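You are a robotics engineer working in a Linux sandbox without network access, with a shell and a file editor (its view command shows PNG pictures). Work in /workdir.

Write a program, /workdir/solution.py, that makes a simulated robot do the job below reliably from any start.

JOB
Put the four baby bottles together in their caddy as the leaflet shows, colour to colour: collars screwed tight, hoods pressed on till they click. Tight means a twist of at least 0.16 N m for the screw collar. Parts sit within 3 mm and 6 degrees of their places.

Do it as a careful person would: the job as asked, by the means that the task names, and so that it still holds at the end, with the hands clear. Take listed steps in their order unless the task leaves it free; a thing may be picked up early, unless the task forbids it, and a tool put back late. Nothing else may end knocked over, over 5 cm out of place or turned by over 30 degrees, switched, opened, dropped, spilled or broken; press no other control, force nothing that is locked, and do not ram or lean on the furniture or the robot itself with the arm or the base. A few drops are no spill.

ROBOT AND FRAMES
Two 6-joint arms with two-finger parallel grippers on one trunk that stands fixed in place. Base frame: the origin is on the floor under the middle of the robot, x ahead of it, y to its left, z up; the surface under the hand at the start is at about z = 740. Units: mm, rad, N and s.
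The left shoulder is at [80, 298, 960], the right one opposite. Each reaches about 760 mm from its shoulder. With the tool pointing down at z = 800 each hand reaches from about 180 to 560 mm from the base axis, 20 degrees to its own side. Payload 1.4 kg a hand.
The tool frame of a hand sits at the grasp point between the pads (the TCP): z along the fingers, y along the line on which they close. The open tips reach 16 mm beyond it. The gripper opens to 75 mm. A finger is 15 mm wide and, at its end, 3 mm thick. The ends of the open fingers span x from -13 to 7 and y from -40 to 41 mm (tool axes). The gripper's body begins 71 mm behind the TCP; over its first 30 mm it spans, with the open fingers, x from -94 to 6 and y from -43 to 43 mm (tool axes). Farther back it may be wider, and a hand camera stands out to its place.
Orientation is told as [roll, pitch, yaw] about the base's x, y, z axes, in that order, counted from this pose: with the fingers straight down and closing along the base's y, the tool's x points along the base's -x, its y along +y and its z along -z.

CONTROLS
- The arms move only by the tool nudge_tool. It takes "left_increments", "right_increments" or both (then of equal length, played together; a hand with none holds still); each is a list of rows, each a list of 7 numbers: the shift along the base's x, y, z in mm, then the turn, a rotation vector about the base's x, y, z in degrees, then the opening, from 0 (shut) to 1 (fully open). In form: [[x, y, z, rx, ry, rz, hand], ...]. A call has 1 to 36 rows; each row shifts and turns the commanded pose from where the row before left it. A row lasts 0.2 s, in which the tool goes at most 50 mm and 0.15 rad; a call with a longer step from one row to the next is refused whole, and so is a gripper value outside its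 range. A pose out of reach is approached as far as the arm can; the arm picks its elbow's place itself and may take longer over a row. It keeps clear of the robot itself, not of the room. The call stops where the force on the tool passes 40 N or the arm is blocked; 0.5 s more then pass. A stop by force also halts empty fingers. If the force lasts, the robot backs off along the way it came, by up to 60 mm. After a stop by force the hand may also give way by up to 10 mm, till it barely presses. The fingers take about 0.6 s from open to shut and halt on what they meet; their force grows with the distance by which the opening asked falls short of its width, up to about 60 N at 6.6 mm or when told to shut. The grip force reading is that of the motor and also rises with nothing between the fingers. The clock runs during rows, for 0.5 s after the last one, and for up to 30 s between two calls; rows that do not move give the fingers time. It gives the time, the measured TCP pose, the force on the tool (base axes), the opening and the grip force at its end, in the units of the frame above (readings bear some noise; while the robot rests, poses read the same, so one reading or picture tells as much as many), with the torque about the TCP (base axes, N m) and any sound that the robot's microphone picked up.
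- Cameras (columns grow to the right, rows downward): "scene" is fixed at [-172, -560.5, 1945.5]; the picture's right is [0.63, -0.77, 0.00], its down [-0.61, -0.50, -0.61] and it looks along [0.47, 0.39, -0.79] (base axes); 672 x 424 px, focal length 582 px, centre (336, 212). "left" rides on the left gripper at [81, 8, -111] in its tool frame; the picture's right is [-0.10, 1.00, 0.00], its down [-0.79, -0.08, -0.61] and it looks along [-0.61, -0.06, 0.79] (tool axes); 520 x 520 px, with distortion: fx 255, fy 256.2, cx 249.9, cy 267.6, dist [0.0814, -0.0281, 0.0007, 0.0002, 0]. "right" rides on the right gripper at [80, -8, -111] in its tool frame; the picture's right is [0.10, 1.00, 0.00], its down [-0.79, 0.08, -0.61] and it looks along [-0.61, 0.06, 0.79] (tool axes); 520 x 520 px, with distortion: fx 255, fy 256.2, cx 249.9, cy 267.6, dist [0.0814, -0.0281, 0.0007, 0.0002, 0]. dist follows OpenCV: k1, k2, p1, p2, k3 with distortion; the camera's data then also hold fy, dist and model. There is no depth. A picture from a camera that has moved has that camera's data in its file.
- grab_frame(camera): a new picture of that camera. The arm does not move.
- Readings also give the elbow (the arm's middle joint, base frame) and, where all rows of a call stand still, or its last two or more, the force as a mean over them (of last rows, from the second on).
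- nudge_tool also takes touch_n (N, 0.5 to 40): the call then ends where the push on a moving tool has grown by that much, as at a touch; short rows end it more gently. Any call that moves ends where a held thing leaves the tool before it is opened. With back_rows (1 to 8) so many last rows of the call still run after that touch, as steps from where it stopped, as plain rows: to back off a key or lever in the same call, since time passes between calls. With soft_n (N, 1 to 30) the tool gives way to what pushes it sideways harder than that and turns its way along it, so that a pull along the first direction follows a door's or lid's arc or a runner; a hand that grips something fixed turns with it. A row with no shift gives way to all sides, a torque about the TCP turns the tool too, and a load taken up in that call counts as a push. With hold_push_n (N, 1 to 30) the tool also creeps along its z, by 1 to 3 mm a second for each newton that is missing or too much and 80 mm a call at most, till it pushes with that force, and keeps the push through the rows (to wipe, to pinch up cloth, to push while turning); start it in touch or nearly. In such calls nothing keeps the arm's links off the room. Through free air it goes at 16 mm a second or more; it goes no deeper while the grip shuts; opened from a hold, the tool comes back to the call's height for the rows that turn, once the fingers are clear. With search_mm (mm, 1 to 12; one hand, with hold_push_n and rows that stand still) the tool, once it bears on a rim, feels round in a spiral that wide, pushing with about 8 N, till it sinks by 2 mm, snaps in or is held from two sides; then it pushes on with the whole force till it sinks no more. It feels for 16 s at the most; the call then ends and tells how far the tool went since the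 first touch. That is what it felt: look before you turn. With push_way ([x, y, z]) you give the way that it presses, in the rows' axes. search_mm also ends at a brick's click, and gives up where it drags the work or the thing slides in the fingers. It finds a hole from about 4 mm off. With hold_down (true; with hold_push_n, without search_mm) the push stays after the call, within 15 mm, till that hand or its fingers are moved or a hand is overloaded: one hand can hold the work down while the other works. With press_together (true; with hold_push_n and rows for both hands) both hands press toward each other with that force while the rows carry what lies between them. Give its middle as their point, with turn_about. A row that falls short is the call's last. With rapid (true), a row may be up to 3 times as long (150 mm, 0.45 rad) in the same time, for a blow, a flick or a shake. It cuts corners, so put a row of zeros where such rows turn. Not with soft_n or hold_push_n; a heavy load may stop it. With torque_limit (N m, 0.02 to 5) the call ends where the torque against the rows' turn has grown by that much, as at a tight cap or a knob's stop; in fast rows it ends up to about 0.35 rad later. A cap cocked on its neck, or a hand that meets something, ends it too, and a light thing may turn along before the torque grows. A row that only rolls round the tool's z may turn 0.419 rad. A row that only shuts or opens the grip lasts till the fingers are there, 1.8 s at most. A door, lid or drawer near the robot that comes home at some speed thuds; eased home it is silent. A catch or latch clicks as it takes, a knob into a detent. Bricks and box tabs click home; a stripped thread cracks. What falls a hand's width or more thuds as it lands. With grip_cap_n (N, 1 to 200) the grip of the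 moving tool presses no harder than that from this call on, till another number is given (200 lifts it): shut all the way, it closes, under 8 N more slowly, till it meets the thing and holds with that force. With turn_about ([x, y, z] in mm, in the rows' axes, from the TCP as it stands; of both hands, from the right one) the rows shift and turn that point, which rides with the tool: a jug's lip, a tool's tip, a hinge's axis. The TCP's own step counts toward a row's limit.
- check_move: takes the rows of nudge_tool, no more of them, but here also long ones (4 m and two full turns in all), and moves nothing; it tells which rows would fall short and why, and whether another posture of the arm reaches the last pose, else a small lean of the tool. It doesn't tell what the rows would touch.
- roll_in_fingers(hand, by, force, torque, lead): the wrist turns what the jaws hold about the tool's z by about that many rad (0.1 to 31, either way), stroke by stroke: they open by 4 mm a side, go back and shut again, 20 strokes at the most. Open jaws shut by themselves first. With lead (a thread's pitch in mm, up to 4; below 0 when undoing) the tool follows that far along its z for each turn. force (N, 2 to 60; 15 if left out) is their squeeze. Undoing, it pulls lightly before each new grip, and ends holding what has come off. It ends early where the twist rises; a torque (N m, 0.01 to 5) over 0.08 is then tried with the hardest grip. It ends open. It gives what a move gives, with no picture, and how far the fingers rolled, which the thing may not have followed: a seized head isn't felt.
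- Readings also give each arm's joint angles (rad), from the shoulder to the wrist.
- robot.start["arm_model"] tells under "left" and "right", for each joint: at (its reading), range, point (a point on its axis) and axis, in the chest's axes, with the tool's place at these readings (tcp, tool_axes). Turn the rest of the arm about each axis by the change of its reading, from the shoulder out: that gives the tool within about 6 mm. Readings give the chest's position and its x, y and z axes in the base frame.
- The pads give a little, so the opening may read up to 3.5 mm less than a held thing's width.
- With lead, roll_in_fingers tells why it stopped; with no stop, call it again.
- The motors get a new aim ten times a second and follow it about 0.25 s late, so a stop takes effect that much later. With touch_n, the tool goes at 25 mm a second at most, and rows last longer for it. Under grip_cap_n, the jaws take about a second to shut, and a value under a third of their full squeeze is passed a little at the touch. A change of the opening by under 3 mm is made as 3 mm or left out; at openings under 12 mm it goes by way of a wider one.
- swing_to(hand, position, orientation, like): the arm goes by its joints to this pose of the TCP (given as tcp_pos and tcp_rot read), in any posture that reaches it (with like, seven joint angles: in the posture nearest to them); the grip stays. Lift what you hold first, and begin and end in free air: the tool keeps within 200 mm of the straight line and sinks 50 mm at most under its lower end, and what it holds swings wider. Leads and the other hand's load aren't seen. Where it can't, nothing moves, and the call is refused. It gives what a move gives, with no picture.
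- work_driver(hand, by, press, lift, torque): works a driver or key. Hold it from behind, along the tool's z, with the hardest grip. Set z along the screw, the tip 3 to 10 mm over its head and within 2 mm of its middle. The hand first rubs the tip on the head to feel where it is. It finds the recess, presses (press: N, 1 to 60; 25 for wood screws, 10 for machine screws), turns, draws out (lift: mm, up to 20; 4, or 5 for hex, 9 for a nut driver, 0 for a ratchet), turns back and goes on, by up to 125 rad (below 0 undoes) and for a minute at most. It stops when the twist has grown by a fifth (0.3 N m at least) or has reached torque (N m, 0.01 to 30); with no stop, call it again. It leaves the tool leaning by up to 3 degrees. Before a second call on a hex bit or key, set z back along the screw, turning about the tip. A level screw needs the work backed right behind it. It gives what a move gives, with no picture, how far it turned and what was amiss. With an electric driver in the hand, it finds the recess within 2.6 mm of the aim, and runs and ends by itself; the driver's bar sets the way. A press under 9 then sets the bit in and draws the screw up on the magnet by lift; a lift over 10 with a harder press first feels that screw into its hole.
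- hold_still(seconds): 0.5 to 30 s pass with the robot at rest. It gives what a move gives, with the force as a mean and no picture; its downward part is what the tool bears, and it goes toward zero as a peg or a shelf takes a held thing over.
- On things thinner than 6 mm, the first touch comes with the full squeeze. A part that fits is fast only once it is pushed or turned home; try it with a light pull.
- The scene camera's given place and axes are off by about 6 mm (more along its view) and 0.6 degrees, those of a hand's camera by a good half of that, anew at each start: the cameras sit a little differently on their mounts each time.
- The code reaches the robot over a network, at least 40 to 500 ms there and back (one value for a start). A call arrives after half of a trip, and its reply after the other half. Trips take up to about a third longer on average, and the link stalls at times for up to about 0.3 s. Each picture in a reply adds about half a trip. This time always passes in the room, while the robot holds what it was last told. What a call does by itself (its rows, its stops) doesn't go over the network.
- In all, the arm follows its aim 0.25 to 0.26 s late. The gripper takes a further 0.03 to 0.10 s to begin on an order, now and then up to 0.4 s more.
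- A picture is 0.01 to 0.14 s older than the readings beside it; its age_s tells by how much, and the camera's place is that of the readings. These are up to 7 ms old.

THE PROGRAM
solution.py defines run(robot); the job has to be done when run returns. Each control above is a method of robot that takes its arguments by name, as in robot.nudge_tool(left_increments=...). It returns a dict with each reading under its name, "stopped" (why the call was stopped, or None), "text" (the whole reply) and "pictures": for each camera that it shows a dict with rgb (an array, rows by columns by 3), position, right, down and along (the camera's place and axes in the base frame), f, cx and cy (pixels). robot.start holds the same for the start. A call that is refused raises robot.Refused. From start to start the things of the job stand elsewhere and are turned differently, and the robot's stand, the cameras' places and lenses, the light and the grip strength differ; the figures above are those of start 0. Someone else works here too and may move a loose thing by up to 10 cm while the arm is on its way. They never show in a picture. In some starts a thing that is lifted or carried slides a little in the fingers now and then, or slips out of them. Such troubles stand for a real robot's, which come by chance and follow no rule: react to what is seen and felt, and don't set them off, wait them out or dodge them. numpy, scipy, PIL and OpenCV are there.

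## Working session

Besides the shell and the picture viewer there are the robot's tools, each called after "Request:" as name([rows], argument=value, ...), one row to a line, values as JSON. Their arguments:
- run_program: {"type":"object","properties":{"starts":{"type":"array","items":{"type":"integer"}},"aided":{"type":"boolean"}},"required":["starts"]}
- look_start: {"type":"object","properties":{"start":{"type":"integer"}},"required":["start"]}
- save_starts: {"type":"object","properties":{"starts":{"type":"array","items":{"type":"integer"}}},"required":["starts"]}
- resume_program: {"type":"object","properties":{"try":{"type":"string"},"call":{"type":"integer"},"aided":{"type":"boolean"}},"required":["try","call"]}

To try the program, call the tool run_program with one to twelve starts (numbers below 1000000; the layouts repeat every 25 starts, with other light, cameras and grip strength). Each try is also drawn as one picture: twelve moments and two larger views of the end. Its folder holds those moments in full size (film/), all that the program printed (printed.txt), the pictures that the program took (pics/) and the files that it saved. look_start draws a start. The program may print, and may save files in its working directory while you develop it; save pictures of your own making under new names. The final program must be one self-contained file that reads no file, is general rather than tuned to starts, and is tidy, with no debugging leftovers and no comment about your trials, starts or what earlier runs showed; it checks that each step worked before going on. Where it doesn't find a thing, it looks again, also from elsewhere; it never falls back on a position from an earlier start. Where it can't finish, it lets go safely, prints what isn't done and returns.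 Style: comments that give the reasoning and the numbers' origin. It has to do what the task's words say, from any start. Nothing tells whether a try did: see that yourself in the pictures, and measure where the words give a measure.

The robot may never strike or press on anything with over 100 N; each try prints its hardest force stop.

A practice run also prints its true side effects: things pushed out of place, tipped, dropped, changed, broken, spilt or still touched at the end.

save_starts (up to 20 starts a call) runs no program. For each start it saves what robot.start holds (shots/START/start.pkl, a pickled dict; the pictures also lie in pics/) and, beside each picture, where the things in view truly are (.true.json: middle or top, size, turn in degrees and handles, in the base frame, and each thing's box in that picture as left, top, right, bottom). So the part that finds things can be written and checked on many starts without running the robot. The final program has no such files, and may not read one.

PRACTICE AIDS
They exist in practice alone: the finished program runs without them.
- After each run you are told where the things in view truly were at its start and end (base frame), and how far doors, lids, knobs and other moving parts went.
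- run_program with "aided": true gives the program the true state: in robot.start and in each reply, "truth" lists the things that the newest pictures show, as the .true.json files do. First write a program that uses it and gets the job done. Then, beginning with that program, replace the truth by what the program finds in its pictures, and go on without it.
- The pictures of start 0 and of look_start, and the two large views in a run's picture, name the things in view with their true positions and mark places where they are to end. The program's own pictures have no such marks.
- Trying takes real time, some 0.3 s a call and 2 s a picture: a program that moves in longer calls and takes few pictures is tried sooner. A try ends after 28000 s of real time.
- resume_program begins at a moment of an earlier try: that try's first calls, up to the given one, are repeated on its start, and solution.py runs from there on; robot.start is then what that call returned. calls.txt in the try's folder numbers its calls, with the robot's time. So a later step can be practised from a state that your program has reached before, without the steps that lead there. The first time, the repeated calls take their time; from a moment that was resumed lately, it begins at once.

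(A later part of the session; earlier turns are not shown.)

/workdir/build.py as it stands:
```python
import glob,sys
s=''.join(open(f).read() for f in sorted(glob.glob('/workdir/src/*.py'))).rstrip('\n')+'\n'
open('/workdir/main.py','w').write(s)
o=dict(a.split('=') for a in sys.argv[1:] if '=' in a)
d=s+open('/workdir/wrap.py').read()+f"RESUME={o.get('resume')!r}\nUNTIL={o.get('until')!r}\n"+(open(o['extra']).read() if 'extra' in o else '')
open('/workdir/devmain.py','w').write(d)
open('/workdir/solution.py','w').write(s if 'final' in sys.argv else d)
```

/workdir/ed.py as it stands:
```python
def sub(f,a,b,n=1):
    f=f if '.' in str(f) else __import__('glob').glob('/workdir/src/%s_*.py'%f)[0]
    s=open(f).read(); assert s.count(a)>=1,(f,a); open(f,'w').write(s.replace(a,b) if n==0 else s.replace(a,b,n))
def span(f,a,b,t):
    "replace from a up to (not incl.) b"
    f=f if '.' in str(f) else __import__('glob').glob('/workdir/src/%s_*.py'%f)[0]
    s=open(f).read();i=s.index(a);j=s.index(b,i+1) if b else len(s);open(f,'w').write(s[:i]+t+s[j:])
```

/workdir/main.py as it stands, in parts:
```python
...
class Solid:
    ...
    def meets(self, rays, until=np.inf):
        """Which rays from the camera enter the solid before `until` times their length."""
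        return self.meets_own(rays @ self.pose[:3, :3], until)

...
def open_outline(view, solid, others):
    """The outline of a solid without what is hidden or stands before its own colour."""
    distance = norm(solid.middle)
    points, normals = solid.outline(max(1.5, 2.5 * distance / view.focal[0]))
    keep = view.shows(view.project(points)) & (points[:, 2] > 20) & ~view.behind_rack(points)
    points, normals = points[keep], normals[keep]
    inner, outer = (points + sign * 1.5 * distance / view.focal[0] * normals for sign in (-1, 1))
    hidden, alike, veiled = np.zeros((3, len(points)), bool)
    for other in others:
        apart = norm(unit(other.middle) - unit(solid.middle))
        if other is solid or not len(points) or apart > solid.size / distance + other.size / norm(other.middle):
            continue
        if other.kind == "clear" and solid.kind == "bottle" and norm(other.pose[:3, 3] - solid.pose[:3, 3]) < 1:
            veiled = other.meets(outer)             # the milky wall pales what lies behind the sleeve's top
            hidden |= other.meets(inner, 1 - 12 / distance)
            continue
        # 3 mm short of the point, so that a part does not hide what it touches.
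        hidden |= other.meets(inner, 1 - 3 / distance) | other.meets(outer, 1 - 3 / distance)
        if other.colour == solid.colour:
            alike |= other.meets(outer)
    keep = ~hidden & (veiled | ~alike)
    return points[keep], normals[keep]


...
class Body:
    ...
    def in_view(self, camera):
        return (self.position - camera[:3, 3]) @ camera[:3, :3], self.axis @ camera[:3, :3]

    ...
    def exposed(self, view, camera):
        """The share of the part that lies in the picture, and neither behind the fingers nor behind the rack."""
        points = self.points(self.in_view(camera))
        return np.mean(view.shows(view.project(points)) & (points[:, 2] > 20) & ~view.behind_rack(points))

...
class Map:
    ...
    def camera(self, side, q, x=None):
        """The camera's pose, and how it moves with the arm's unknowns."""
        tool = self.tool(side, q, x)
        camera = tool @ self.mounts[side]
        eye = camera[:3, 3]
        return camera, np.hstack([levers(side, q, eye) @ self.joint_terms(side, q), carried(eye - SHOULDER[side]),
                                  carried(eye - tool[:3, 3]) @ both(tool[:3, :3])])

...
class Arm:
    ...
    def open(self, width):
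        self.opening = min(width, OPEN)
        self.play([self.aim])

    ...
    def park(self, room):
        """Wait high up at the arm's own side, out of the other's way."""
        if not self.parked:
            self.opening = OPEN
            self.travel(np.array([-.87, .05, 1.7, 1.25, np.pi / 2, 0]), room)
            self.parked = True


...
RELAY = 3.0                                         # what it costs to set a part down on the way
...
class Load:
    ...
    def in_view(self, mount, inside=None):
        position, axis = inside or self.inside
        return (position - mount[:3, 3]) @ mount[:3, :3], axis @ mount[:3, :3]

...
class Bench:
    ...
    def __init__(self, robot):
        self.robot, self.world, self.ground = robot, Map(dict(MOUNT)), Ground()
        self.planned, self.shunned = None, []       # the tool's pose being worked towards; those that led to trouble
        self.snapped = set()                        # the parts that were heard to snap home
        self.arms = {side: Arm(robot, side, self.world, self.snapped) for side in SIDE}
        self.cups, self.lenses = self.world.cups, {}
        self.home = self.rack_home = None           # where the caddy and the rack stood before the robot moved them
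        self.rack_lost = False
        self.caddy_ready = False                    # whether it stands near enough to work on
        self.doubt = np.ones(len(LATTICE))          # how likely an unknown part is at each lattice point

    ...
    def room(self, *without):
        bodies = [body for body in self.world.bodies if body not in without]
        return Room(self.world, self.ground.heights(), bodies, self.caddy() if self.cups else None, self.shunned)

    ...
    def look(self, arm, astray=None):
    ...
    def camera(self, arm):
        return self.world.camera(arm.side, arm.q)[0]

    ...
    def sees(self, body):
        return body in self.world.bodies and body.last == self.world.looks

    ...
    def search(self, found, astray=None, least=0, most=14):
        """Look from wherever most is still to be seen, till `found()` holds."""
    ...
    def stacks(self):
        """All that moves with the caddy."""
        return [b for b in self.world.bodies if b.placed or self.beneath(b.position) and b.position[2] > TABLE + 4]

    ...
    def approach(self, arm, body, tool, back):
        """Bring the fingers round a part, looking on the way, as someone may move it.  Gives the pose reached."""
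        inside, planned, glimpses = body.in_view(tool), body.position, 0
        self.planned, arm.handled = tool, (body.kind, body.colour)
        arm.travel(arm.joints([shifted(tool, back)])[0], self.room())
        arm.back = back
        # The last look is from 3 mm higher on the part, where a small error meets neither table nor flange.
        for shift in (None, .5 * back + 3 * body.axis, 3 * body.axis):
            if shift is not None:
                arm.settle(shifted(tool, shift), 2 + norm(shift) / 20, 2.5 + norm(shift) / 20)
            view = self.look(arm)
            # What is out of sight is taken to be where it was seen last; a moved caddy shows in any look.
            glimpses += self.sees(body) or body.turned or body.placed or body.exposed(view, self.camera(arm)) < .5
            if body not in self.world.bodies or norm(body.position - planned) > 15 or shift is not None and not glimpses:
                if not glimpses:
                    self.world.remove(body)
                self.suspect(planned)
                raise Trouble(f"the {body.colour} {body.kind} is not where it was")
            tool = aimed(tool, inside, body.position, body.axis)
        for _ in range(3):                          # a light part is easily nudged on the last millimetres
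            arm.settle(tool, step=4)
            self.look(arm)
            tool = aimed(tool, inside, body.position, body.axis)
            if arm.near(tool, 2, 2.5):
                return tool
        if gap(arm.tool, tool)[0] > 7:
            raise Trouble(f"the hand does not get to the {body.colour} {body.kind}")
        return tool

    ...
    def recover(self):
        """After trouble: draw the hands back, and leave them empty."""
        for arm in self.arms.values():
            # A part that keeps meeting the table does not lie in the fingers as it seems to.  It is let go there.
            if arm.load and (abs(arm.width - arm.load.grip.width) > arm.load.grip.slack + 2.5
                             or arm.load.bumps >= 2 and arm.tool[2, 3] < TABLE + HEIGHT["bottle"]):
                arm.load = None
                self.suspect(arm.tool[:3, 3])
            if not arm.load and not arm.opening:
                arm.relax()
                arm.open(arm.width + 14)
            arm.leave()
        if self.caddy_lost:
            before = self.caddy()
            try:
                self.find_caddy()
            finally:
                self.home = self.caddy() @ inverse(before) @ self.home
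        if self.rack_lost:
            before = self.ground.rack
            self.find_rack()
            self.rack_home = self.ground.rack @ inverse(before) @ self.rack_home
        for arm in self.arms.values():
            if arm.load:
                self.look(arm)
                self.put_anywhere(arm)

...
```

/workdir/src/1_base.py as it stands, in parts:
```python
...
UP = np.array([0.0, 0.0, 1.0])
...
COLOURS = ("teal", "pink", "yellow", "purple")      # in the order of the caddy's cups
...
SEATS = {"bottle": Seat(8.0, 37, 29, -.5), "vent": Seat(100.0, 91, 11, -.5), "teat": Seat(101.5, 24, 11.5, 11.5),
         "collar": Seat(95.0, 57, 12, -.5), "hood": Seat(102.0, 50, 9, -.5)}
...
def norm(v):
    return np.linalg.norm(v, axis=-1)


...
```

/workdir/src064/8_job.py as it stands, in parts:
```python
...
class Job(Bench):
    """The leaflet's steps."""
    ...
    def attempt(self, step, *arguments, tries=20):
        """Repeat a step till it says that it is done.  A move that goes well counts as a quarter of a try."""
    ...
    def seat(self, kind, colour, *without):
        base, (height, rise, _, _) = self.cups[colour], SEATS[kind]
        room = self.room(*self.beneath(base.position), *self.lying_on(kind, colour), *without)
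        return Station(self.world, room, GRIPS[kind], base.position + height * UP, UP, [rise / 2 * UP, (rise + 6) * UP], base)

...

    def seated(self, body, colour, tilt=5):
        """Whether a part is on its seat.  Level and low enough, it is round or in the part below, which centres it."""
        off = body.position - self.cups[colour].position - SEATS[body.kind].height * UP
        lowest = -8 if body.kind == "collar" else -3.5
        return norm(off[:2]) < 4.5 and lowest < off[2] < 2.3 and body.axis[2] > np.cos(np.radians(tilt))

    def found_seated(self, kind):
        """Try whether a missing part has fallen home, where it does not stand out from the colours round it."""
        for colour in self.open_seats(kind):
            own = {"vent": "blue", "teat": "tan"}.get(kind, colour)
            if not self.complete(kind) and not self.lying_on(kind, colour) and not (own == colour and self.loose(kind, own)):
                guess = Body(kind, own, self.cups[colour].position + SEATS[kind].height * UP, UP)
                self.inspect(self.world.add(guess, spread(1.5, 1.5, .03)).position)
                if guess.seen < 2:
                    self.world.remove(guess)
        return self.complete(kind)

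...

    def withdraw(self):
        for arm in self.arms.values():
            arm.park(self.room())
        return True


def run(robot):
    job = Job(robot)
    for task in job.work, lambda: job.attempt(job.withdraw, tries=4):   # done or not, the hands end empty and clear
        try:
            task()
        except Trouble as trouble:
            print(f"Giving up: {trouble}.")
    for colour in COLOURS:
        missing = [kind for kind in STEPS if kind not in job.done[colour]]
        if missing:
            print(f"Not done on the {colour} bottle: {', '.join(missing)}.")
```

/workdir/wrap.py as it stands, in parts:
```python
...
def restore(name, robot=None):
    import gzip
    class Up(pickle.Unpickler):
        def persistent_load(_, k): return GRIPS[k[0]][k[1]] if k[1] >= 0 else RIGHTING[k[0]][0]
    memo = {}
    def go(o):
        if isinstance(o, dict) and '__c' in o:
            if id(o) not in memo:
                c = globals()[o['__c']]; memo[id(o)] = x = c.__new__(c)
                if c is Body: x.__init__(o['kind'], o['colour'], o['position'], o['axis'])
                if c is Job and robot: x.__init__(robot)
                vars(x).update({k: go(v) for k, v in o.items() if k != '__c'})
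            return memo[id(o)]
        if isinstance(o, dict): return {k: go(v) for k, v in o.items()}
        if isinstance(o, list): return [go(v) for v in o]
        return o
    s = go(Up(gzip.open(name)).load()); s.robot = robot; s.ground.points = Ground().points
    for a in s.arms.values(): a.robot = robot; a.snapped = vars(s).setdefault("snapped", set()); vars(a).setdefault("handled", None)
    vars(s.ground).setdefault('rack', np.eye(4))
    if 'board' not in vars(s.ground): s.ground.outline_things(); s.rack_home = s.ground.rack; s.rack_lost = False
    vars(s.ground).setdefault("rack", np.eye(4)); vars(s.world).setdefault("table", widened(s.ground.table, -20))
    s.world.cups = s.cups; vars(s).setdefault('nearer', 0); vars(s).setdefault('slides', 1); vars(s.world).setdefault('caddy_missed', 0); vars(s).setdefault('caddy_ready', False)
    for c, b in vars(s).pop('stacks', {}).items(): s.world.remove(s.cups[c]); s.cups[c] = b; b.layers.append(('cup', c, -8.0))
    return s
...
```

```bash
cd /workdir && W=210 ./lg 064_start26 760 860 'look|seated|TROUBLE|take|put|shut|!!|==' | cut -c1-210 | head -50; W=200 ./lg 064_start43 770 830 'look|seated|TROUBLE|take|put|shut|!!|==' | head -40
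```

```text
 760 1623 look l n4 | +yellow collar [335.8 -8.4 740.5] t0 s63 
 763 1628 look l n4 | +yellow collar [335.8 -8.4 740.5] t0 s64 
 764 1629 shut 52.9 21.4
 766 1631 look l n3 load ok in [7.5 -0. 20.1] a-29.5 w52.9 at [336.1 -8.1 759.7] 1.00/53 0.52/91 | Xyellow collar [335.8 -8.4 740.5] t0 s64 
 766 1631 put q [51. 82. 117. 61. 157. -3.] [530.2 32.8 842.7] [0. 0. 1.]
 768 1636 look l n6 sig [0.3 0.3 0.3] load ok in [7.5 -0.2 20.2] a-29.5 w52.9 at [527.5 32.1 906.3] 0.52/91 0.60/104 | +yellow bottle [530.2 32.8 747.8] t0 s66 T [11.8 3.2 0.2] tilt 0
 771 1642 look l n5 sig [0.2 0.3 0.2] load ok in [7.7 -0.1 20.1] a-30.2 w52.9 at [529.7 33.5 854.6] 0.60/104 0.74/113 | +yellow bottle [530.2 32.8 747.8] t0 s67 T [11.8 3.2 0.2] tilt 0
 776 1648 look l n6 | +yellow bottle [530.1 32.9 747.8] t0 s68 T [10.9 4.1 0.2] tilt 0 | +yellow collar [529.2 33.6 842.9] t6 s2 
 776 1648 == fit collar real 1043 wait 681
 776 1648 seated False [-0.9 0.7 95.1] yellow collar [529.2 33.6 842.9] t6 s2
 778 1652 look l n8 | +yellow bottle [529.9 32.9 747.8] t0 s69 T [11.1 4.1 0.2] tilt 0 | +yellow collar [529.5 33.6 843.2] t6 s3 
 780 1655 look l n9 | +yellow bottle [529.8 33. 747.8] t0 s70 T [11.2 4. 0.2] tilt 0 | +yellow collar [529.7 33.5 843.1] t6 s4 
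 780 1655 seated False [-0.1 0.6 95.3] yellow collar [529.7 33.5 843.1] t6 s4
 780 1655 take grip 3 lean 36.0 open 72 cost 0.2 0.3 seat [529.8 33. 842.8] [0. 0. 1.]
 782 1661 look l n7 | +yellow collar [529.8 33.4 842.8] t6 s5 
 784 1664 look l n6 | -yellow collar [529.8 33.4 842.7] t6 s5 
 786 1668 look l n5 | -yellow collar [529.8 33.4 842.7] t6 s5 
 788 1670 look l n4 | -yellow collar [529.8 33.4 842.7] t6 s5 
 789 1672 shut 52.7 21.8
 791 1675 look l n5 load ok in [9.3 0.1 20.] a-31.0 w52.7 at [527.3 35. 894.5] 0.74/113 0.52/91 | Xyellow collar [529.8 33.4 842.7] t6 s5 
 791 1675 put q [51. 79. 121. 57. 157. -3.] [529.8 33. 842.8] [0. 0. 1.]
 793 1677 look l n5 sig [0.2 0.3 0.3] load ok in [9.1 0.1 20.1] a-30.8 w52.7 at [528.1 33.5 903.5] 0.52/91 0.51/88 | -yellow bottle [529.7 32.9 747.8] t0 s74 T [10.3 3.2 61.2] tilt 1
 798 1687 look l n4 sig [0.2 0.3 0.3] load ok in [9.5 0.1 19.7] a-31.7 w52.5 at [529.1 33.3 853.9] 0.51/88 0.63/94 | -yellow bottle [529.7 32.9 747.8] t0 s74 T [12.3 2.2 11.2] tilt 1
 800 1690 look l n4 sig [0.2 0.3 0.2] load ok in [9.5 0.1 19.7] a-31.7 w52.5 at [529. 33.2 854.8] 0.63/94 0.61/92 | -yellow bottle [529.7 32.9 747.8] t0 s74 T [12.3 1.3 12.2] tilt 2
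 805 1696 look l n7 | +yellow bottle [529.6 32.9 747.8] t0 s75 T [13.4 3.1 0.2] tilt 0 | +yellow collar [529.9 33.2 843.9] t1 s2 
 805 1696 == fit collar real 1077 wait 708
 805 1696 seated True [0.3 0.3 96.1] yellow collar [529.9 33.2 843.9] t1 s2
 805 1696 seated True [0.3 0.3 96.1] yellow collar [529.9 33.2 843.9] t1 s2
 807 1701 look l n8 | +yellow collar [531. 32.5 842.9] t1 s3 
 809 1704 look l n7 | +yellow collar [530.8 32.6 842.9] t1 s4 
 812 1710 look l n7 | +yellow collar [530.9 32.6 842.8] t0 s5 
 815 1715 look l n7 | +yellow collar [530.8 32.6 842.8] t0 s6 
 817 1719 shut 52.9 50.4
 824 1737 look l n7 | +yellow collar [528.8 31.8 841.6] t1 s7 
 830 1750 shut 52.3 49.6
 837 1769 look l n7 | +yellow collar [528. 30.7 840.8] t1 s8 
 843 1782 shut 51.9 49.9
 850 1800 look l n6 | -yellow collar [528.8 31.1 839.5] t0 s8 
 853 1807 shut 52.1 50.0
 860 1825 look l n6 | -yellow collar [528.5 32. 838.2] t0 s8 
 774 1662 look l n5 | +yellow bottle [499.7 38.9 748.3] t0 s69 T [-4.7 4.1 -0.3] tilt 0 | +yellow collar [499.9 39.2 843.9] t4 s2 
 774 1662 == fit collar real 944 wait 786
 774 1662 seated False [0.3 0.3 95.6] yellow collar [499.9 39.2 843.9] t4 s2
 776 1665 look l n5 | +yellow bottle [499.6 38.9 748.3] t0 s70 T [-4.6 4.1 -0.3] tilt 0 | +yellow collar [500.8 39. 842.9] t4 s3 
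 778 1669 look l n7 | +yellow bottle [499.6 38.9 748.3] t0 s71 T [-4.6 4.1 -0.3] tilt 0 | +yellow collar [500.7 39.2 843.] t4 s4 
 778 1669 seated True [1.1 0.3 94.7] yellow collar [500.7 39.2 843.] t4 s4
 780 1676 look l n5 | -yellow collar [500.7 39.2 843.] t4 s4 
 782 1679 look l n5 | -yellow collar [500.7 39.2 843.] t4 s4 
 782 1679 TROUBLE the yellow collar is not where it was
 783 1682 == fit collar real 953 wait 793
 786 1692 look r n6
 788 1695 look r n2
 790 1700 look r n9
 792 1705 look r n9
 792 1705 == fit collar real 967 wait 804
 792 1705 seated False [1.1 -0.1 94.9] yellow collar [500.7 38.8 843.1] t6 s2a
 794 1708 look r n8
 796 1712 look r n7
 796 1712 seated False [1. 0.1 94.5] yellow collar [500.6 39. 842.8] t6 s4a
 796 1712 == caddy [498.7 79.5] [445, 472, 511, 513]
 796 1712 == fit collar real 971 wait 807
 796 1712 seated False [1. 0.1 94.5] yellow collar [500.6 39. 842.8] t6 s4a
 796 1712 take grip 3 lean 24.0 open 72 cost 0.1 0.1 seat [499.6 38.9 843.3] [0. 0. 1.]
 799 1724 look l n5 | +yellow collar [500. 39.7 843.5] t6 s5a 
 801 1728 look l n5 | +yellow collar [499.6 40. 843.9] t6 s6a 
 803 1731 look l n5 | +yellow collar [499.4 40.2 843.8] t5 s7a 
 805 1734 look l n5 | -yellow collar [499.4 40.2 843.8] t5 s7a 
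 806 1736 shut 52.4 21.7
 808 1739 look l n4 load UNSEEN in [5.2 0. 20.] a-23.9 w52.4 at [498.6 39.8 898.6] 0.71/104 - | Xyellow collar [499.4 40.2 843.8] t5 s7a 
 808 1739 put q [53. 77. 123. 76. 157. -4.] [499.6 38.9 843.3] [0. 0. 1.]
 810 1742 look l n2 sig [0.3 0.4 0.5] load UNSEEN in [5.2 0. 20.] a-23.9 w52.4 at [497.6 37.9 902.3] - - | -yellow bottle [499.6 38.9 748.3] t0 s81 T [-6.4 3.1 58.8] tilt 4
 816 1756 TROUBLE the left arm stopped: something is in the way
 818 1759 look l n2 sig [0.3 0.4 0.5] load ok in [5. -0.3 20.9] a-20.9 w52.4 at [499.4 39.8 918.5] - 0.50/85 | -yellow bottle [499.6 38.9 748.3] t0 s81 T [-0.6 -76.9 -0.3] tilt 0
 818 1759 put q [83. 94. 133. 54. 159. 0.] [400. -75. 740.] [0. 0. 1.]
 820 1763 look l n1 load UNSEEN in [5. -0.3 20.9] a-20.9 w52.5 at [434.4 -114.6 831.8] - -
 822 1773 !! stopped in row 18 (left hand): the arm was blocked; the commanded pose is now the measured one []
 822 1773 TROUBLE the left arm stopped: stopped in row 18 (left hand): the arm was blocked; the commanded pose is now the measured one
 823 1773 look l n1 load UNSEEN in [5. -0.3 20.9] a-20.9 w52.5 at [453.3 -132. 821.3] - -
 823 1773 put q [-34. 39. 236. 6. 160. 0.] [355. 405. 740.] [0. 0. 1.]
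 826 1781 look l n1 load UNSEEN in [5. -0.3 20.9] a-20.9 w52.6 at [336.4 408.6 754.6] - -
```

```bash
cd /workdir && cat crop.py && ./py crop.py 064_start26 776 778 780 805 807 809
```

```text
from rp import *
ims=[]
for a in sys.argv[1:]:
    if '_' in a: r=a;continue
    a=str(max(n for n in looks(r) if n<=int(a)))
    im=cv2.resize(cv2.imread(f'{rd(r)}/v{int(a):04d}.jpg')[70:500,175:605],(400,400),interpolation=cv2.INTER_CUBIC)
    cv2.putText(im,r[4:]+' '+a,(5,20),0,.7,(0,255,255),2);ims.append(im)
show(ims,4)
```

View /workdir/tmp/a.png

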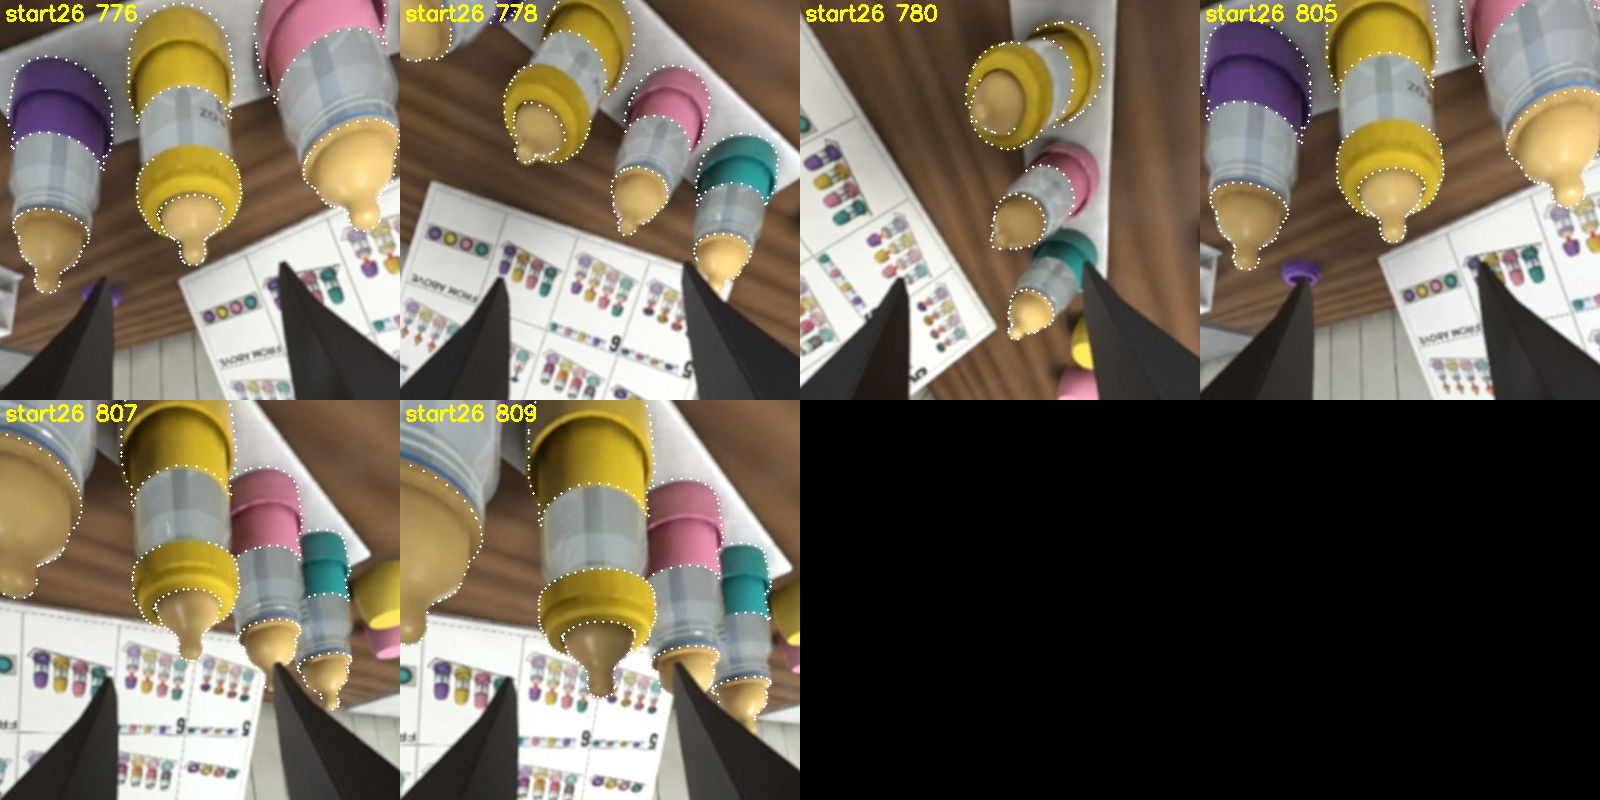

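```bash
cd /workdir && cat > tmp/e65.py <<'EOF'
from ed import *
sub(2, '''        if other.colour == solid.colour:
            alike |= other.meets(outer)''', '''        if other.colour == solid.colour or {other.colour, solid.colour} == {"tan", "yellow"}:   # these two bands overlap
            alike |= other.meets(outer)''')
span(8, '    def seated(self, body, colour, tilt=5):', '    def found_seated', '''    def seated(self, body, colour, tilt=5):
        """Whether a part is on its seat.  Level and low enough, it is round or in the part below, which centres it.

        A collar gets the benefit of the doubt: it hooks into its thread at once, so that the bottle
        would come up with it, and the press of the first stroke rights it anyway.
        """
        off = body.position - self.cups[colour].position - SEATS[body.kind].height * UP
        lowest, highest, tilt = (-8, 3.5, 2.5 * tilt) if body.kind == "collar" else (-3.5, 2.3, tilt)
        return norm(off[:2]) < 4.5 and lowest < off[2] < highest and body.axis[2] > np.cos(np.radians(tilt))

''')
sub(7, '''            # What is out of sight is taken to be where it was seen last; a moved caddy shows in any look.
            glimpses += self.sees(body) or body.turned or body.placed or body.exposed(view, self.camera(arm)) < .5
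''', '''            # What is out of sight is taken to be where it was seen last; a moved caddy shows in any look.
            glimpses += self.sees(body) or in_caddy or body.exposed(view, self.camera(arm)) < .5
''')
sub(7, '''        inside, planned, glimpses = body.in_view(tool), body.position, 0
''', '''        inside, planned, glimpses = body.in_view(tool), body.position, 0
        in_caddy = body.placed or body.kind == "collar" and body in self.stacks()
''')
sub(7, '''        self.rack_lost = False
        self.caddy_ready''', '''        self.rack_lost = self.leaving = False       # leaving: the work is over, and only the hands still matter
        self.caddy_ready''')
sub(7, '        if self.caddy_lost:\n            before', '        if self.caddy_lost and not self.leaving:\n            before')
sub(7, '        if self.rack_lost:\n            before', '        if self.rack_lost and not self.leaving:\n            before')
span(8, '    def withdraw(self):', '    for colour in COLOURS:\n        missing', '''    def park(self):
        for arm in self.arms.values():
            arm.park(self.room())
        return True

    def withdraw(self):
        """Done or not, the hands end empty and clear."""
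        self.leaving = True
        self.attempt(self.park, tries=6)


def run(robot):
    job = Job(robot)
    for task in job.work, job.withdraw:
        try:
            task()
        except Trouble as trouble:
            print(f"Giving up: {trouble}.")
''')
EOF
./py tmp/e65.py; sed -i "s/vars(s).setdefault('nearer', 0);/vars(s).setdefault('nearer', 0); vars(s).setdefault('leaving', False);/" wrap.py; tail -25 src/8_job.py; grep -n "rack_lost" src/*.py; python3 build.py; W=170 ./lg 064_start26 0 9999 'TROUBLE|END|!!' | grep -v 'snap\|torque'
```

```text
            self.attempt(self.fit, kind)
        self.attempt(self.return_caddy, tries=6)

    def park(self):
        for arm in self.arms.values():
            arm.park(self.room())
        return True

    def withdraw(self):
        """Done or not, the hands end empty and clear."""
        self.leaving = True
        self.attempt(self.park, tries=6)


def run(robot):
    job = Job(robot)
    for task in job.work, job.withdraw:
        try:
            task()
        except Trouble as trouble:
            print(f"Giving up: {trouble}.")
    for colour in COLOURS:
        missing = [kind for kind in STEPS if kind not in job.done[colour]]
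        if missing:
            print(f"Not done on the {colour} bottle: {', '.join(missing)}.")
src/7_bench.py:35:        self.rack_lost = self.leaving = False       # leaving: the work is over, and only the hands still matter
src/7_bench.py:219:        self.rack_lost = False
src/7_bench.py:455:        if self.rack_lost and not self.leaving:
src/8_job.py:273:        arm.back, self.rack_lost = STANDOFF * UP, True
 96 191 TROUBLE the caddy is not where it was
 621 1235 TROUBLE the tan teat is not where it was
 650 1332 TROUBLE the tan teat is not where it was
 651 1334 !! None ["left hand out of reach, approached as far as the arm can: row 6 (row 6: the arm would meet the robot's body; short by 4.0 mm and 0.0 rad)"]
 681 1430 TROUBLE the tan teat is not where it was
1149 2354 TROUBLE the purple collar does not go down on its seat
1586 3181 END
```

```bash
cd /workdir && W=190 ./lg 064_start26 612 690 | grep -v "settle\|line" | head -60; echo; W=230 ./lg 064_start26 1075 1152 'look|line|TROUBLE|take|put' | cut -c1-200 | sed -n '1,14p;40,48p'
```

```text
 612 1198 haul off [0.3 0.3 2.] lag [16.7 23.8 -3.7]
 615 1202 find_caddy
 617 1205 look l n7 | +teal bottle [579.4 188.2 747.7] t0 s55 T [10.6 2.8 0.3] tilt 0 | +purple bottle [504.7 -46.5 747.8] t0 s45 T [11.3 2.5 0.2] tilt 0
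 617 1205 caddy [542.4 71.3] -108.0 home [43.3 14.8]
 617 1205 == fit teat real 692 wait 514
 617 1205 search
 617 1205 == caddy [542.4 71.3] [531, 531, 540, 512]
 617 1205 == fit teat real 692 wait 514
 617 1205 search
 617 1205 STAND_UP tan teat [509.2 329.7 760.2] t110 s2a
 617 1205 take grip 2 lean -66.0 open 60 cost 0.3 0.2 RELAY [355. 139.3 750.2] [0. 0.5 0.8]
 617 1205 approach left tan teat [509.2 329.7 760.2] t110 s2a q [-8. 59. 222. -46. 153. -7.]
 619 1232 look l n6 | -tan teat [509.2 329.7 760.2] t110 s2a T [9.8 5.2 -0.1] tilt 114
 621 1235 look l n4 | -tan teat [509.2 329.7 760.2] t110 s2a T [9.8 5.2 -0.1] tilt 114
 621 1235 TROUBLE the tan teat is not where it was
 622 1238 == fit teat real 725 wait 522
 622 1238 search
 624 1241 look l n8
 626 1245 look l n6
 626 1245 == fit teat real 730 wait 525
 626 1245 search
 626 1245 STAND_UP tan teat [508.8 332.8 766.2] t118 s2a
 626 1245 take grip 2 lean -120.0 open 60 cost 0.0 0.0 RELAY [373.5 90. 760.5] [-0.9 0. -0.4]
 626 1245 approach left tan teat [508.8 332.8 766.2] t118 s2a q [-12. 110. 101. 105. 142. -14.]
 628 1272 look l n6 | +tan teat [508.7 330.7 762.8] t120 s3a T [10.3 4.1 -2.7] tilt 114
 630 1276 look l n5 | +tan teat [508. 330.8 764.2] t114 s4a T [11.1 4.1 -4.] tilt 114
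 632 1279 look l n3 | +tan teat [509.6 330.1 761.] t113 s5a T [9.5 4.8 -0.8] tilt 114
 634 1282 look l n2 | +tan teat [509.7 330. 760.7] t112 s6a T [9.4 4.8 -0.5] tilt 114
 635 1284 shut 35.1 10.4
 637 1286 look l n1 load ok in [-10.2 0.1 0.7] a118.5 w33.8 at [509.7 329.9 780.4] T [9.5 4.7 -1.6] tilt 113 - 0.99/70 | Xtan teat [509.7 330. 760.7] t112 s6a T [9.6 4.5 18.2] tilt 113
 637 1286 put q [52. 83. 156. 80. 153. 49.] [373.5 90. 760.5] [-0.9 0. -0.4]
 639 1290 look l n2 load ok in [-10.3 0. 0.7] a118.8 w33.8 at [373.4 89.5 786.6] T [11.3 5.6 -1.8] tilt 116 0.99/70 0.91/64
 646 1300 look l n5 | +tan teat [373.8 92. 761.1] t117 s2a T [11.2 4.2 -0.9] tilt 114
 646 1300 == fit teat real 777 wait 547
 646 1300 search
 646 1300 STAND_UP tan teat [373.8 92. 761.1] t117 s2a
 646 1300 take grip 2 lean -66.0 open 60 cost 0.7 0.2 RELAY [355. 139.3 750.2] [0. 0.5 0.8]
 646 1300 approach left tan teat [373.8 92. 761.1] t117 s2a q [81. 50. 249. -55. 219. 62.]
 648 1329 look l n8 | -tan teat [373.8 92. 761.1] t117 s2a T [11.2 4.2 -0.9] tilt 114
 650 1332 look l n6 | -tan teat [373.8 92. 761.1] t117 s2a T [11.2 4.2 -0.9] tilt 114
 650 1332 TROUBLE the tan teat is not where it was
 651 1334 !! None ["left hand out of reach, approached as far as the arm can: row 6 (row 6: the arm would meet the robot's body; short by 4.0 mm and 0.0 rad)"]
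 651 1334 == fit teat real 812 wait 557
 651 1334 search
 654 1339 look l n11
 656 1342 look l n9
 656 1342 == fit teat real 818 wait 560
 656 1342 search
 656 1342 STAND_UP tan teat [372.6 92.4 762.6] t119 s2a
 656 1342 take grip 2 lean -114.0 open 60 cost 0.0 0.0 RELAY [415. -33.5 760.5] [0. 0.9 -0.4]
 656 1342 approach left tan teat [372.6 92.4 762.6] t119 s2a q [54. 68. 179. 55. 159. 57.]
 658 1369 look l n4 | +tan teat [374.3 91.7 760.9] t114 s3a T [10.7 4.4 -0.8] tilt 114
 660 1372 look l n3 | +tan teat [374.2 91.8 760.9] t113 s4a T [10.8 4.4 -0.7] tilt 114
 662 1375 look l n3 | +tan teat [374.1 91.8 760.8] t113 s5a T [10.9 4.4 -0.7] tilt 114
 664 1378 look l n3 | +tan teat [374. 91.8 760.8] t113 s6a T [11. 4.4 -0.6] tilt 114
 665 1380 shut 33.4 6.3
 667 1382 look l n2 load ok in [-10.7 -0.2 3.1] a113.1 w33.0 at [374.2 91. 780.7] T [10.8 5.2 -0.5] tilt 114 0.91/64 0.91/70 | Xtan teat [374. 91.8 760.8] t113 s6a T [11. 4.4 19.4] tilt 114
 667 1382 put q [81. 108. 104. 90. 165. -73.] [415. -33.5 760.5] [0. 0.9 -0.4]
 669 1387 look l n3 load ok in [-10.7 0.2 3.1] a112.6 w33.0 at [417.5 -32.8 788.4] T [15.2 3.2 -0.7] tilt 116 0.91/70 0.90/70
 677 1400 look l n6 | +tan teat [416.6 -34.2 760.4] t112 s2a T [13.5 3.2 -0.3] tilt 114

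1075 2241 look r n5 sig [0.3 0.3 0.2] load ok in [9.6 -0. 17.2] a-48.2 w52.3 at [507.5 -46.9 853.1] 0.63/73 0.60/71 | +purple bottle [504.6 -47.6 748.1] t1 s108 T [14.4 4.6 -0.1] tilt 0
1077 2243 look r n5 sig [0.2 0.3 0.2] load ok in [9.4 0.1 17.6] a-48.3 w52.3 at [506.9 -47. 855.6] 0.61/76 0.59/74 | +purple bottle [504.6 -47.6 748.1] t1 s109 T [14.4 4.6 -0.1] tilt 0
1078 2246 line [6. 2.9 9.1] w 52.3
1079 2246 line [5.6 2.5 10.6] w 52.3
1080 2246 look r n5 sig [0.2 0.3 0.2] load ok in [9.7 0.1 17.6] a-48.5 w52.3 at [510.3 -45.1 854.5] 0.63/72 0.58/70 | +purple bottle [504.6 -47.6 748.1] t1 s110 T [14.4 4.6 -0.1] tilt 0
1085 2256 look r n5 sig [0.3 0.3 0.2] load ok in [9.5 0. 17.2] a-48.1 w52.3 at [503. -48.5 854.2] 0.61/73 0.57/70 | +purple bottle [504.6 -47.6 748.1] t1 s111 T [14.4 4.6 -0.1] tilt 0
1088 2261 look r n4 sig [0.3 0.3 0.2] load ok in [9.5 -0. 17.2] a-48.2 w52.3 at [503.1 -47.1 855.5] 0.60/75 0.59/73 | -purple bottle [504.6 -47.6 748.1] t1 s111 T [14.4 4.6 -0.1] tilt 0
1089 2263 line [0.7 1.8 4.] w 52.3
1090 2264 line [0.9 2.6 10.9] w 52.3
1091 2264 look r n5 sig [0.3 0.3 0.2] load ok in [9.4 0.1 17.6] a-48.3 w52.3 at [505.9 -45.5 853.4] 0.63/74 0.61/72 | +purple bottle [504.6 -47.6 748.1] t1 s112 T [14.4 4.6 -0.1] tilt 0
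1093 2267 look r n4 sig [0.3 0.3 0.2] load ok in [9.5 0. 17.5] a-48.4 w52.3 at [504.4 -45.4 854.8] 0.63/76 0.60/75 | -purple bottle [504.6 -47.6 748.1] t1 s112 T [14.4 4.6 -0.1] tilt 0
1094 2269 line [3.3 5. 8.3] w 52.3
1095 2270 line [4.2 4.2 10.6] w 52.3
1096 2270 look r n5 sig [0.3 0.3 0.2] load ok in [10.3 -0.1 17.5] a-49.2 w52.3 at [508.3 -43.5 853.4] 0.54/49 0.64/77 | +purple bottle [504.6 -47.6 748.1] t1 s113 T [14.4 4.6 -0.1] tilt 0
1149 2354 look r n2 sig [0.4 0.4 0.7] load ok in [9.9 0.3 23.3] a-70.2 w52.3 at [504.6 -98.9 956.8] 0.73/85 0.54/82 | +purple bottle [504.7 -47.5 748.1] t1 s125 T [14.3 4.5 -0.1] tilt 0
1149 2354 TROUBLE the purple collar does not go down on its seat
1150 2354 look r n2 sig [0.3 0.4 0.6] load ok in [9.3 0.5 24.1] a-70.5 w52.3 at [505.1 -99.1 956.1] 0.54/82 0.73/85 | +purple bottle [504.7 -47.5 748.1] t1 s126 T [14.3 4.5 -0.1] tilt 0
1150 2354 put q [85. 82. 156. 8. 161. 1.] [426. 86. 755.9] [0.4 0.4 0.8]
1152 2363 look r n5 load ok in [9.5 0.5 24.2] a-69.8 w52.3 at [428.4 84.6 782.1] 0.73/85 0.73/85
```

```bash
cd /workdir && ./py crop.py 064_start26 619 621 648 650 1075 1080 1096 1120; W=200 ./lg 064_start26 1062 1150 'line' | awk '{print $1,$4,$5,$6}' | tr '\n' ';'
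```

```text
1067 [5.6 2.7 9.8];1068 [5.9 2.5 12.];1073 [4.8 2. 8.3];1074 [4.1 1.2 10.9];1078 [6. 2.9 9.1];1079 [5.6 2.5 10.6];1089 [0.7 1.8 4.];1090 [0.9 2.6 10.9];1094 [3.3 5. 8.3];1095 [4.2 4.2 10.6];1104 [2. 0.5 4.2];1105 [1.8 -0.9 9.9];1112 [2.7 0. 8.7];1113 [2.3 -0.7 9.9];1119 [8.5 1.1 11.1];1120 [10.1 -0.5 13.8];1128 [7.3 4.1 10.];1129 [5.8 5.1 12.4];1143 [1.8 3.9 7.6];1144 [0.2 2.3 8.5];
```

View /workdir/tmp/a.png

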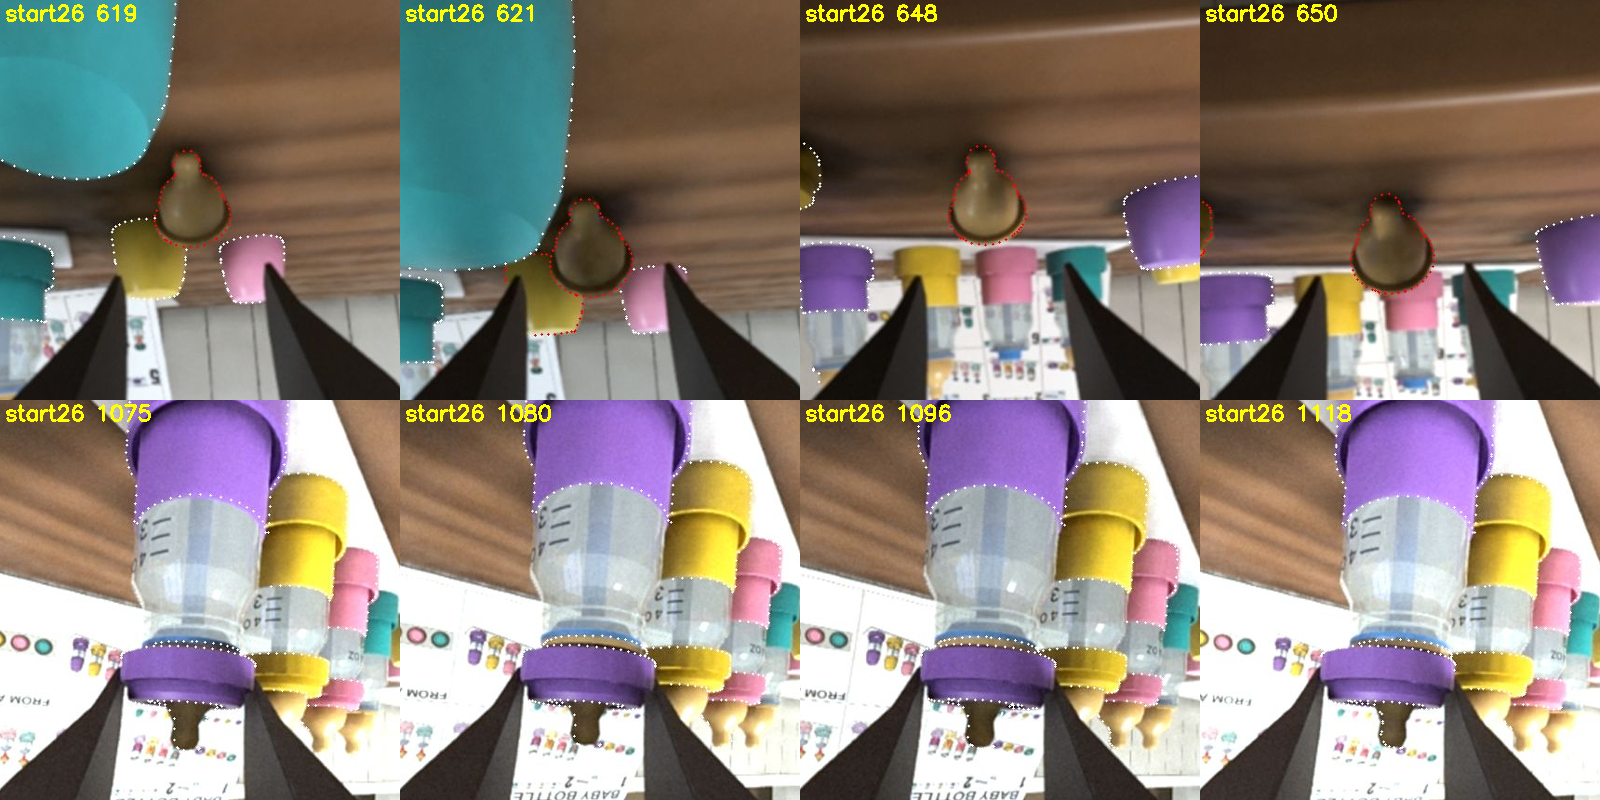

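```bash
cd /workdir && cat > tmp/t12.py <<'EOF'
import re,glob,collections,numpy as np
rows=[]
for f in sorted(glob.glob('runs/0[56]*/log.txt')):
    if int(f.split('/')[1][:3])<53: continue
    kind=None;cur=None;lean=None
    for l in open(f):
        m=re.search(r'== fit (\w+)',l)
        if m: kind=m.group(1);cur=None
        m=re.search(r'take grip \S+ lean (\S+).* (seat|RELAY)',l)
        if m: lean=float(m.group(1));seat=m.group(2)=='seat';cur=None
        if ' put q' in l and lean is not None and seat: cur=[];rows.append((f.split('/')[1],l.split()[0],kind,lean,cur))
        m=re.search(r'  line \[(.*?)\]',l)
        if m and cur is not None: cur.append([float(x) for x in m.group(1).split()])
for k in ('bottle','vent','collar','hood'):
    R=[r for r in rows if r[2]==k and r[4]]
    print(k,len(R),'tries',collections.Counter((len(r[4])+1)//2 for r in R).most_common())
    print('  last z',np.percentile([r[4][-1][2] for r in R if len(r[4])%2],[0,10,50,90,97,100]).round(1))
    for r in R:
        if len(r[4])>1: print('   ',r[0][1:],r[1],r[3],[x[2] for x in r[4][::2]])
EOF
./py tmp/t12.py | cut -c1-130 | head -90
```

```text
bottle 183 tries [(1, 182), (9, 1)]
  last z [-2.8 -1.7 -0.6  0.6  1.4  1.7]
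    53_start21 158 54.0 [13.2, 14.7, 15.0, 13.5, 15.0, 15.5, 13.9, 16.1, 23.2]
vent 149 tries [(1, 141), (2, 6), (10, 2)]
  last z [-2.1 -1.  -0.3  0.5  0.8  2.1]
    53_start22 168 48.0 [4.4, 0.1]
    53_start22 223 42.0 [8.5, -0.1]
    56_start1 303 42.0 [4.0, -0.5]
    56_start16 222 -30.0 [4.8, 6.3, 5.1, 5.9, 6.0, 5.2, 5.4, 6.3, 6.2, 6.0]
    56_start16 319 -30.0 [5.3, 5.2, 4.6, 5.1, 5.0, 4.5, 4.5, 4.7, 5.0, 5.5]
    56_start22 227 54.0 [4.5, -0.4]
    63_start40 206 66.0 [5.4, 0.7]
    64_start28 177 60.0 [4.8, -0.1]
collar 122 tries [(1, 92), (2, 20), (3, 6), (4, 3), (10, 1)]
  last z [-2.5 -1.1  0.2  2.1  2.7  3. ]
    53_start12 440 12.0 [6.0, 1.5]
    53_start12 691 36.0 [8.2, 1.2]
    53_start16 694 24.0 [4.9, 0.6]
    53_start17 779 48.0 [10.0, 4.2, 1.5]
    53_start19 675 12.0 [6.0, 6.9, 6.7, 1.9]
    53_start21 1108 18.0 [3.2, 0.2]
    53_start22 800 30.0 [8.3, -0.8]
    56_start1 530 18.0 [3.1, -0.6]
    56_start1 642 24.0 [8.7]
    56_start1 786 42.0 [8.0, -0.7]
    56_start10 609 24.0 [8.0, 0.5]
    56_start10 772 30.0 [4.0, -0.2]
    56_start10 1209 36.0 [5.9, 4.5, 3.0]
    56_start16 823 18.0 [7.5, -0.5]
    56_start17 623 12.0 [7.9]
    56_start17 632 12.0 [3.3, 0.2]
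    56_start17 749 48.0 [11.2, 5.2, 11.7, 0.9]
    56_start23 534 18.0 [7.7, 1.4]
    56_start24 593 18.0 [5.1, 7.1, 7.8, 0.2]
    56_start24 1017 30.0 [4.8, 1.9]
    56_start3 631 24.0 [8.3, 2.1]
    56_start4 750 42.0 [10.7, 6.5, 2.3]
    61_start24 892 36.0 [8.1, 1.1]
    62_start41 913 18.0 [7.7, 2.6]
    63_start35 446 24.0 [8.0, 7.3]
    63_start35 468 24.0 [5.7, 1.0]
    64_start26 929 42.0 [8.7, 0.7]
    64_start26 1057 48.0 [9.8, 8.3, 9.1, 4.0, 8.3, 4.2, 8.7, 11.1, 10.0, 7.6]
    64_start26 1302 24.0 [7.5, 3.5, 0.7]
    64_start27 481 18.0 [7.5]
    64_start27 607 18.0 [7.2, 0.6]
    64_start28 621 24.0 [6.8]
    64_start29 630 18.0 [8.2, 7.6, 0.5]
    64_start31 853 18.0 [8.6, 8.0, 4.1]
hood 108 tries [(1, 106), (2, 1), (5, 1)]
  last z [-2.4 -1.7 -0.8  0.5  1.   2.9]
    53_start12 1086 18.0 [5.4, -0.7]
    63_start43 1302 12.0 [5.1, 3.9, 6.0, 3.8, 2.8]
```

```bash
cd /workdir && python3 build.py && rm -rf src065 && cp -r src src065 && df -h . | tail -1
```

```text
/dev/vda        252G   13G   69G  16% /
```

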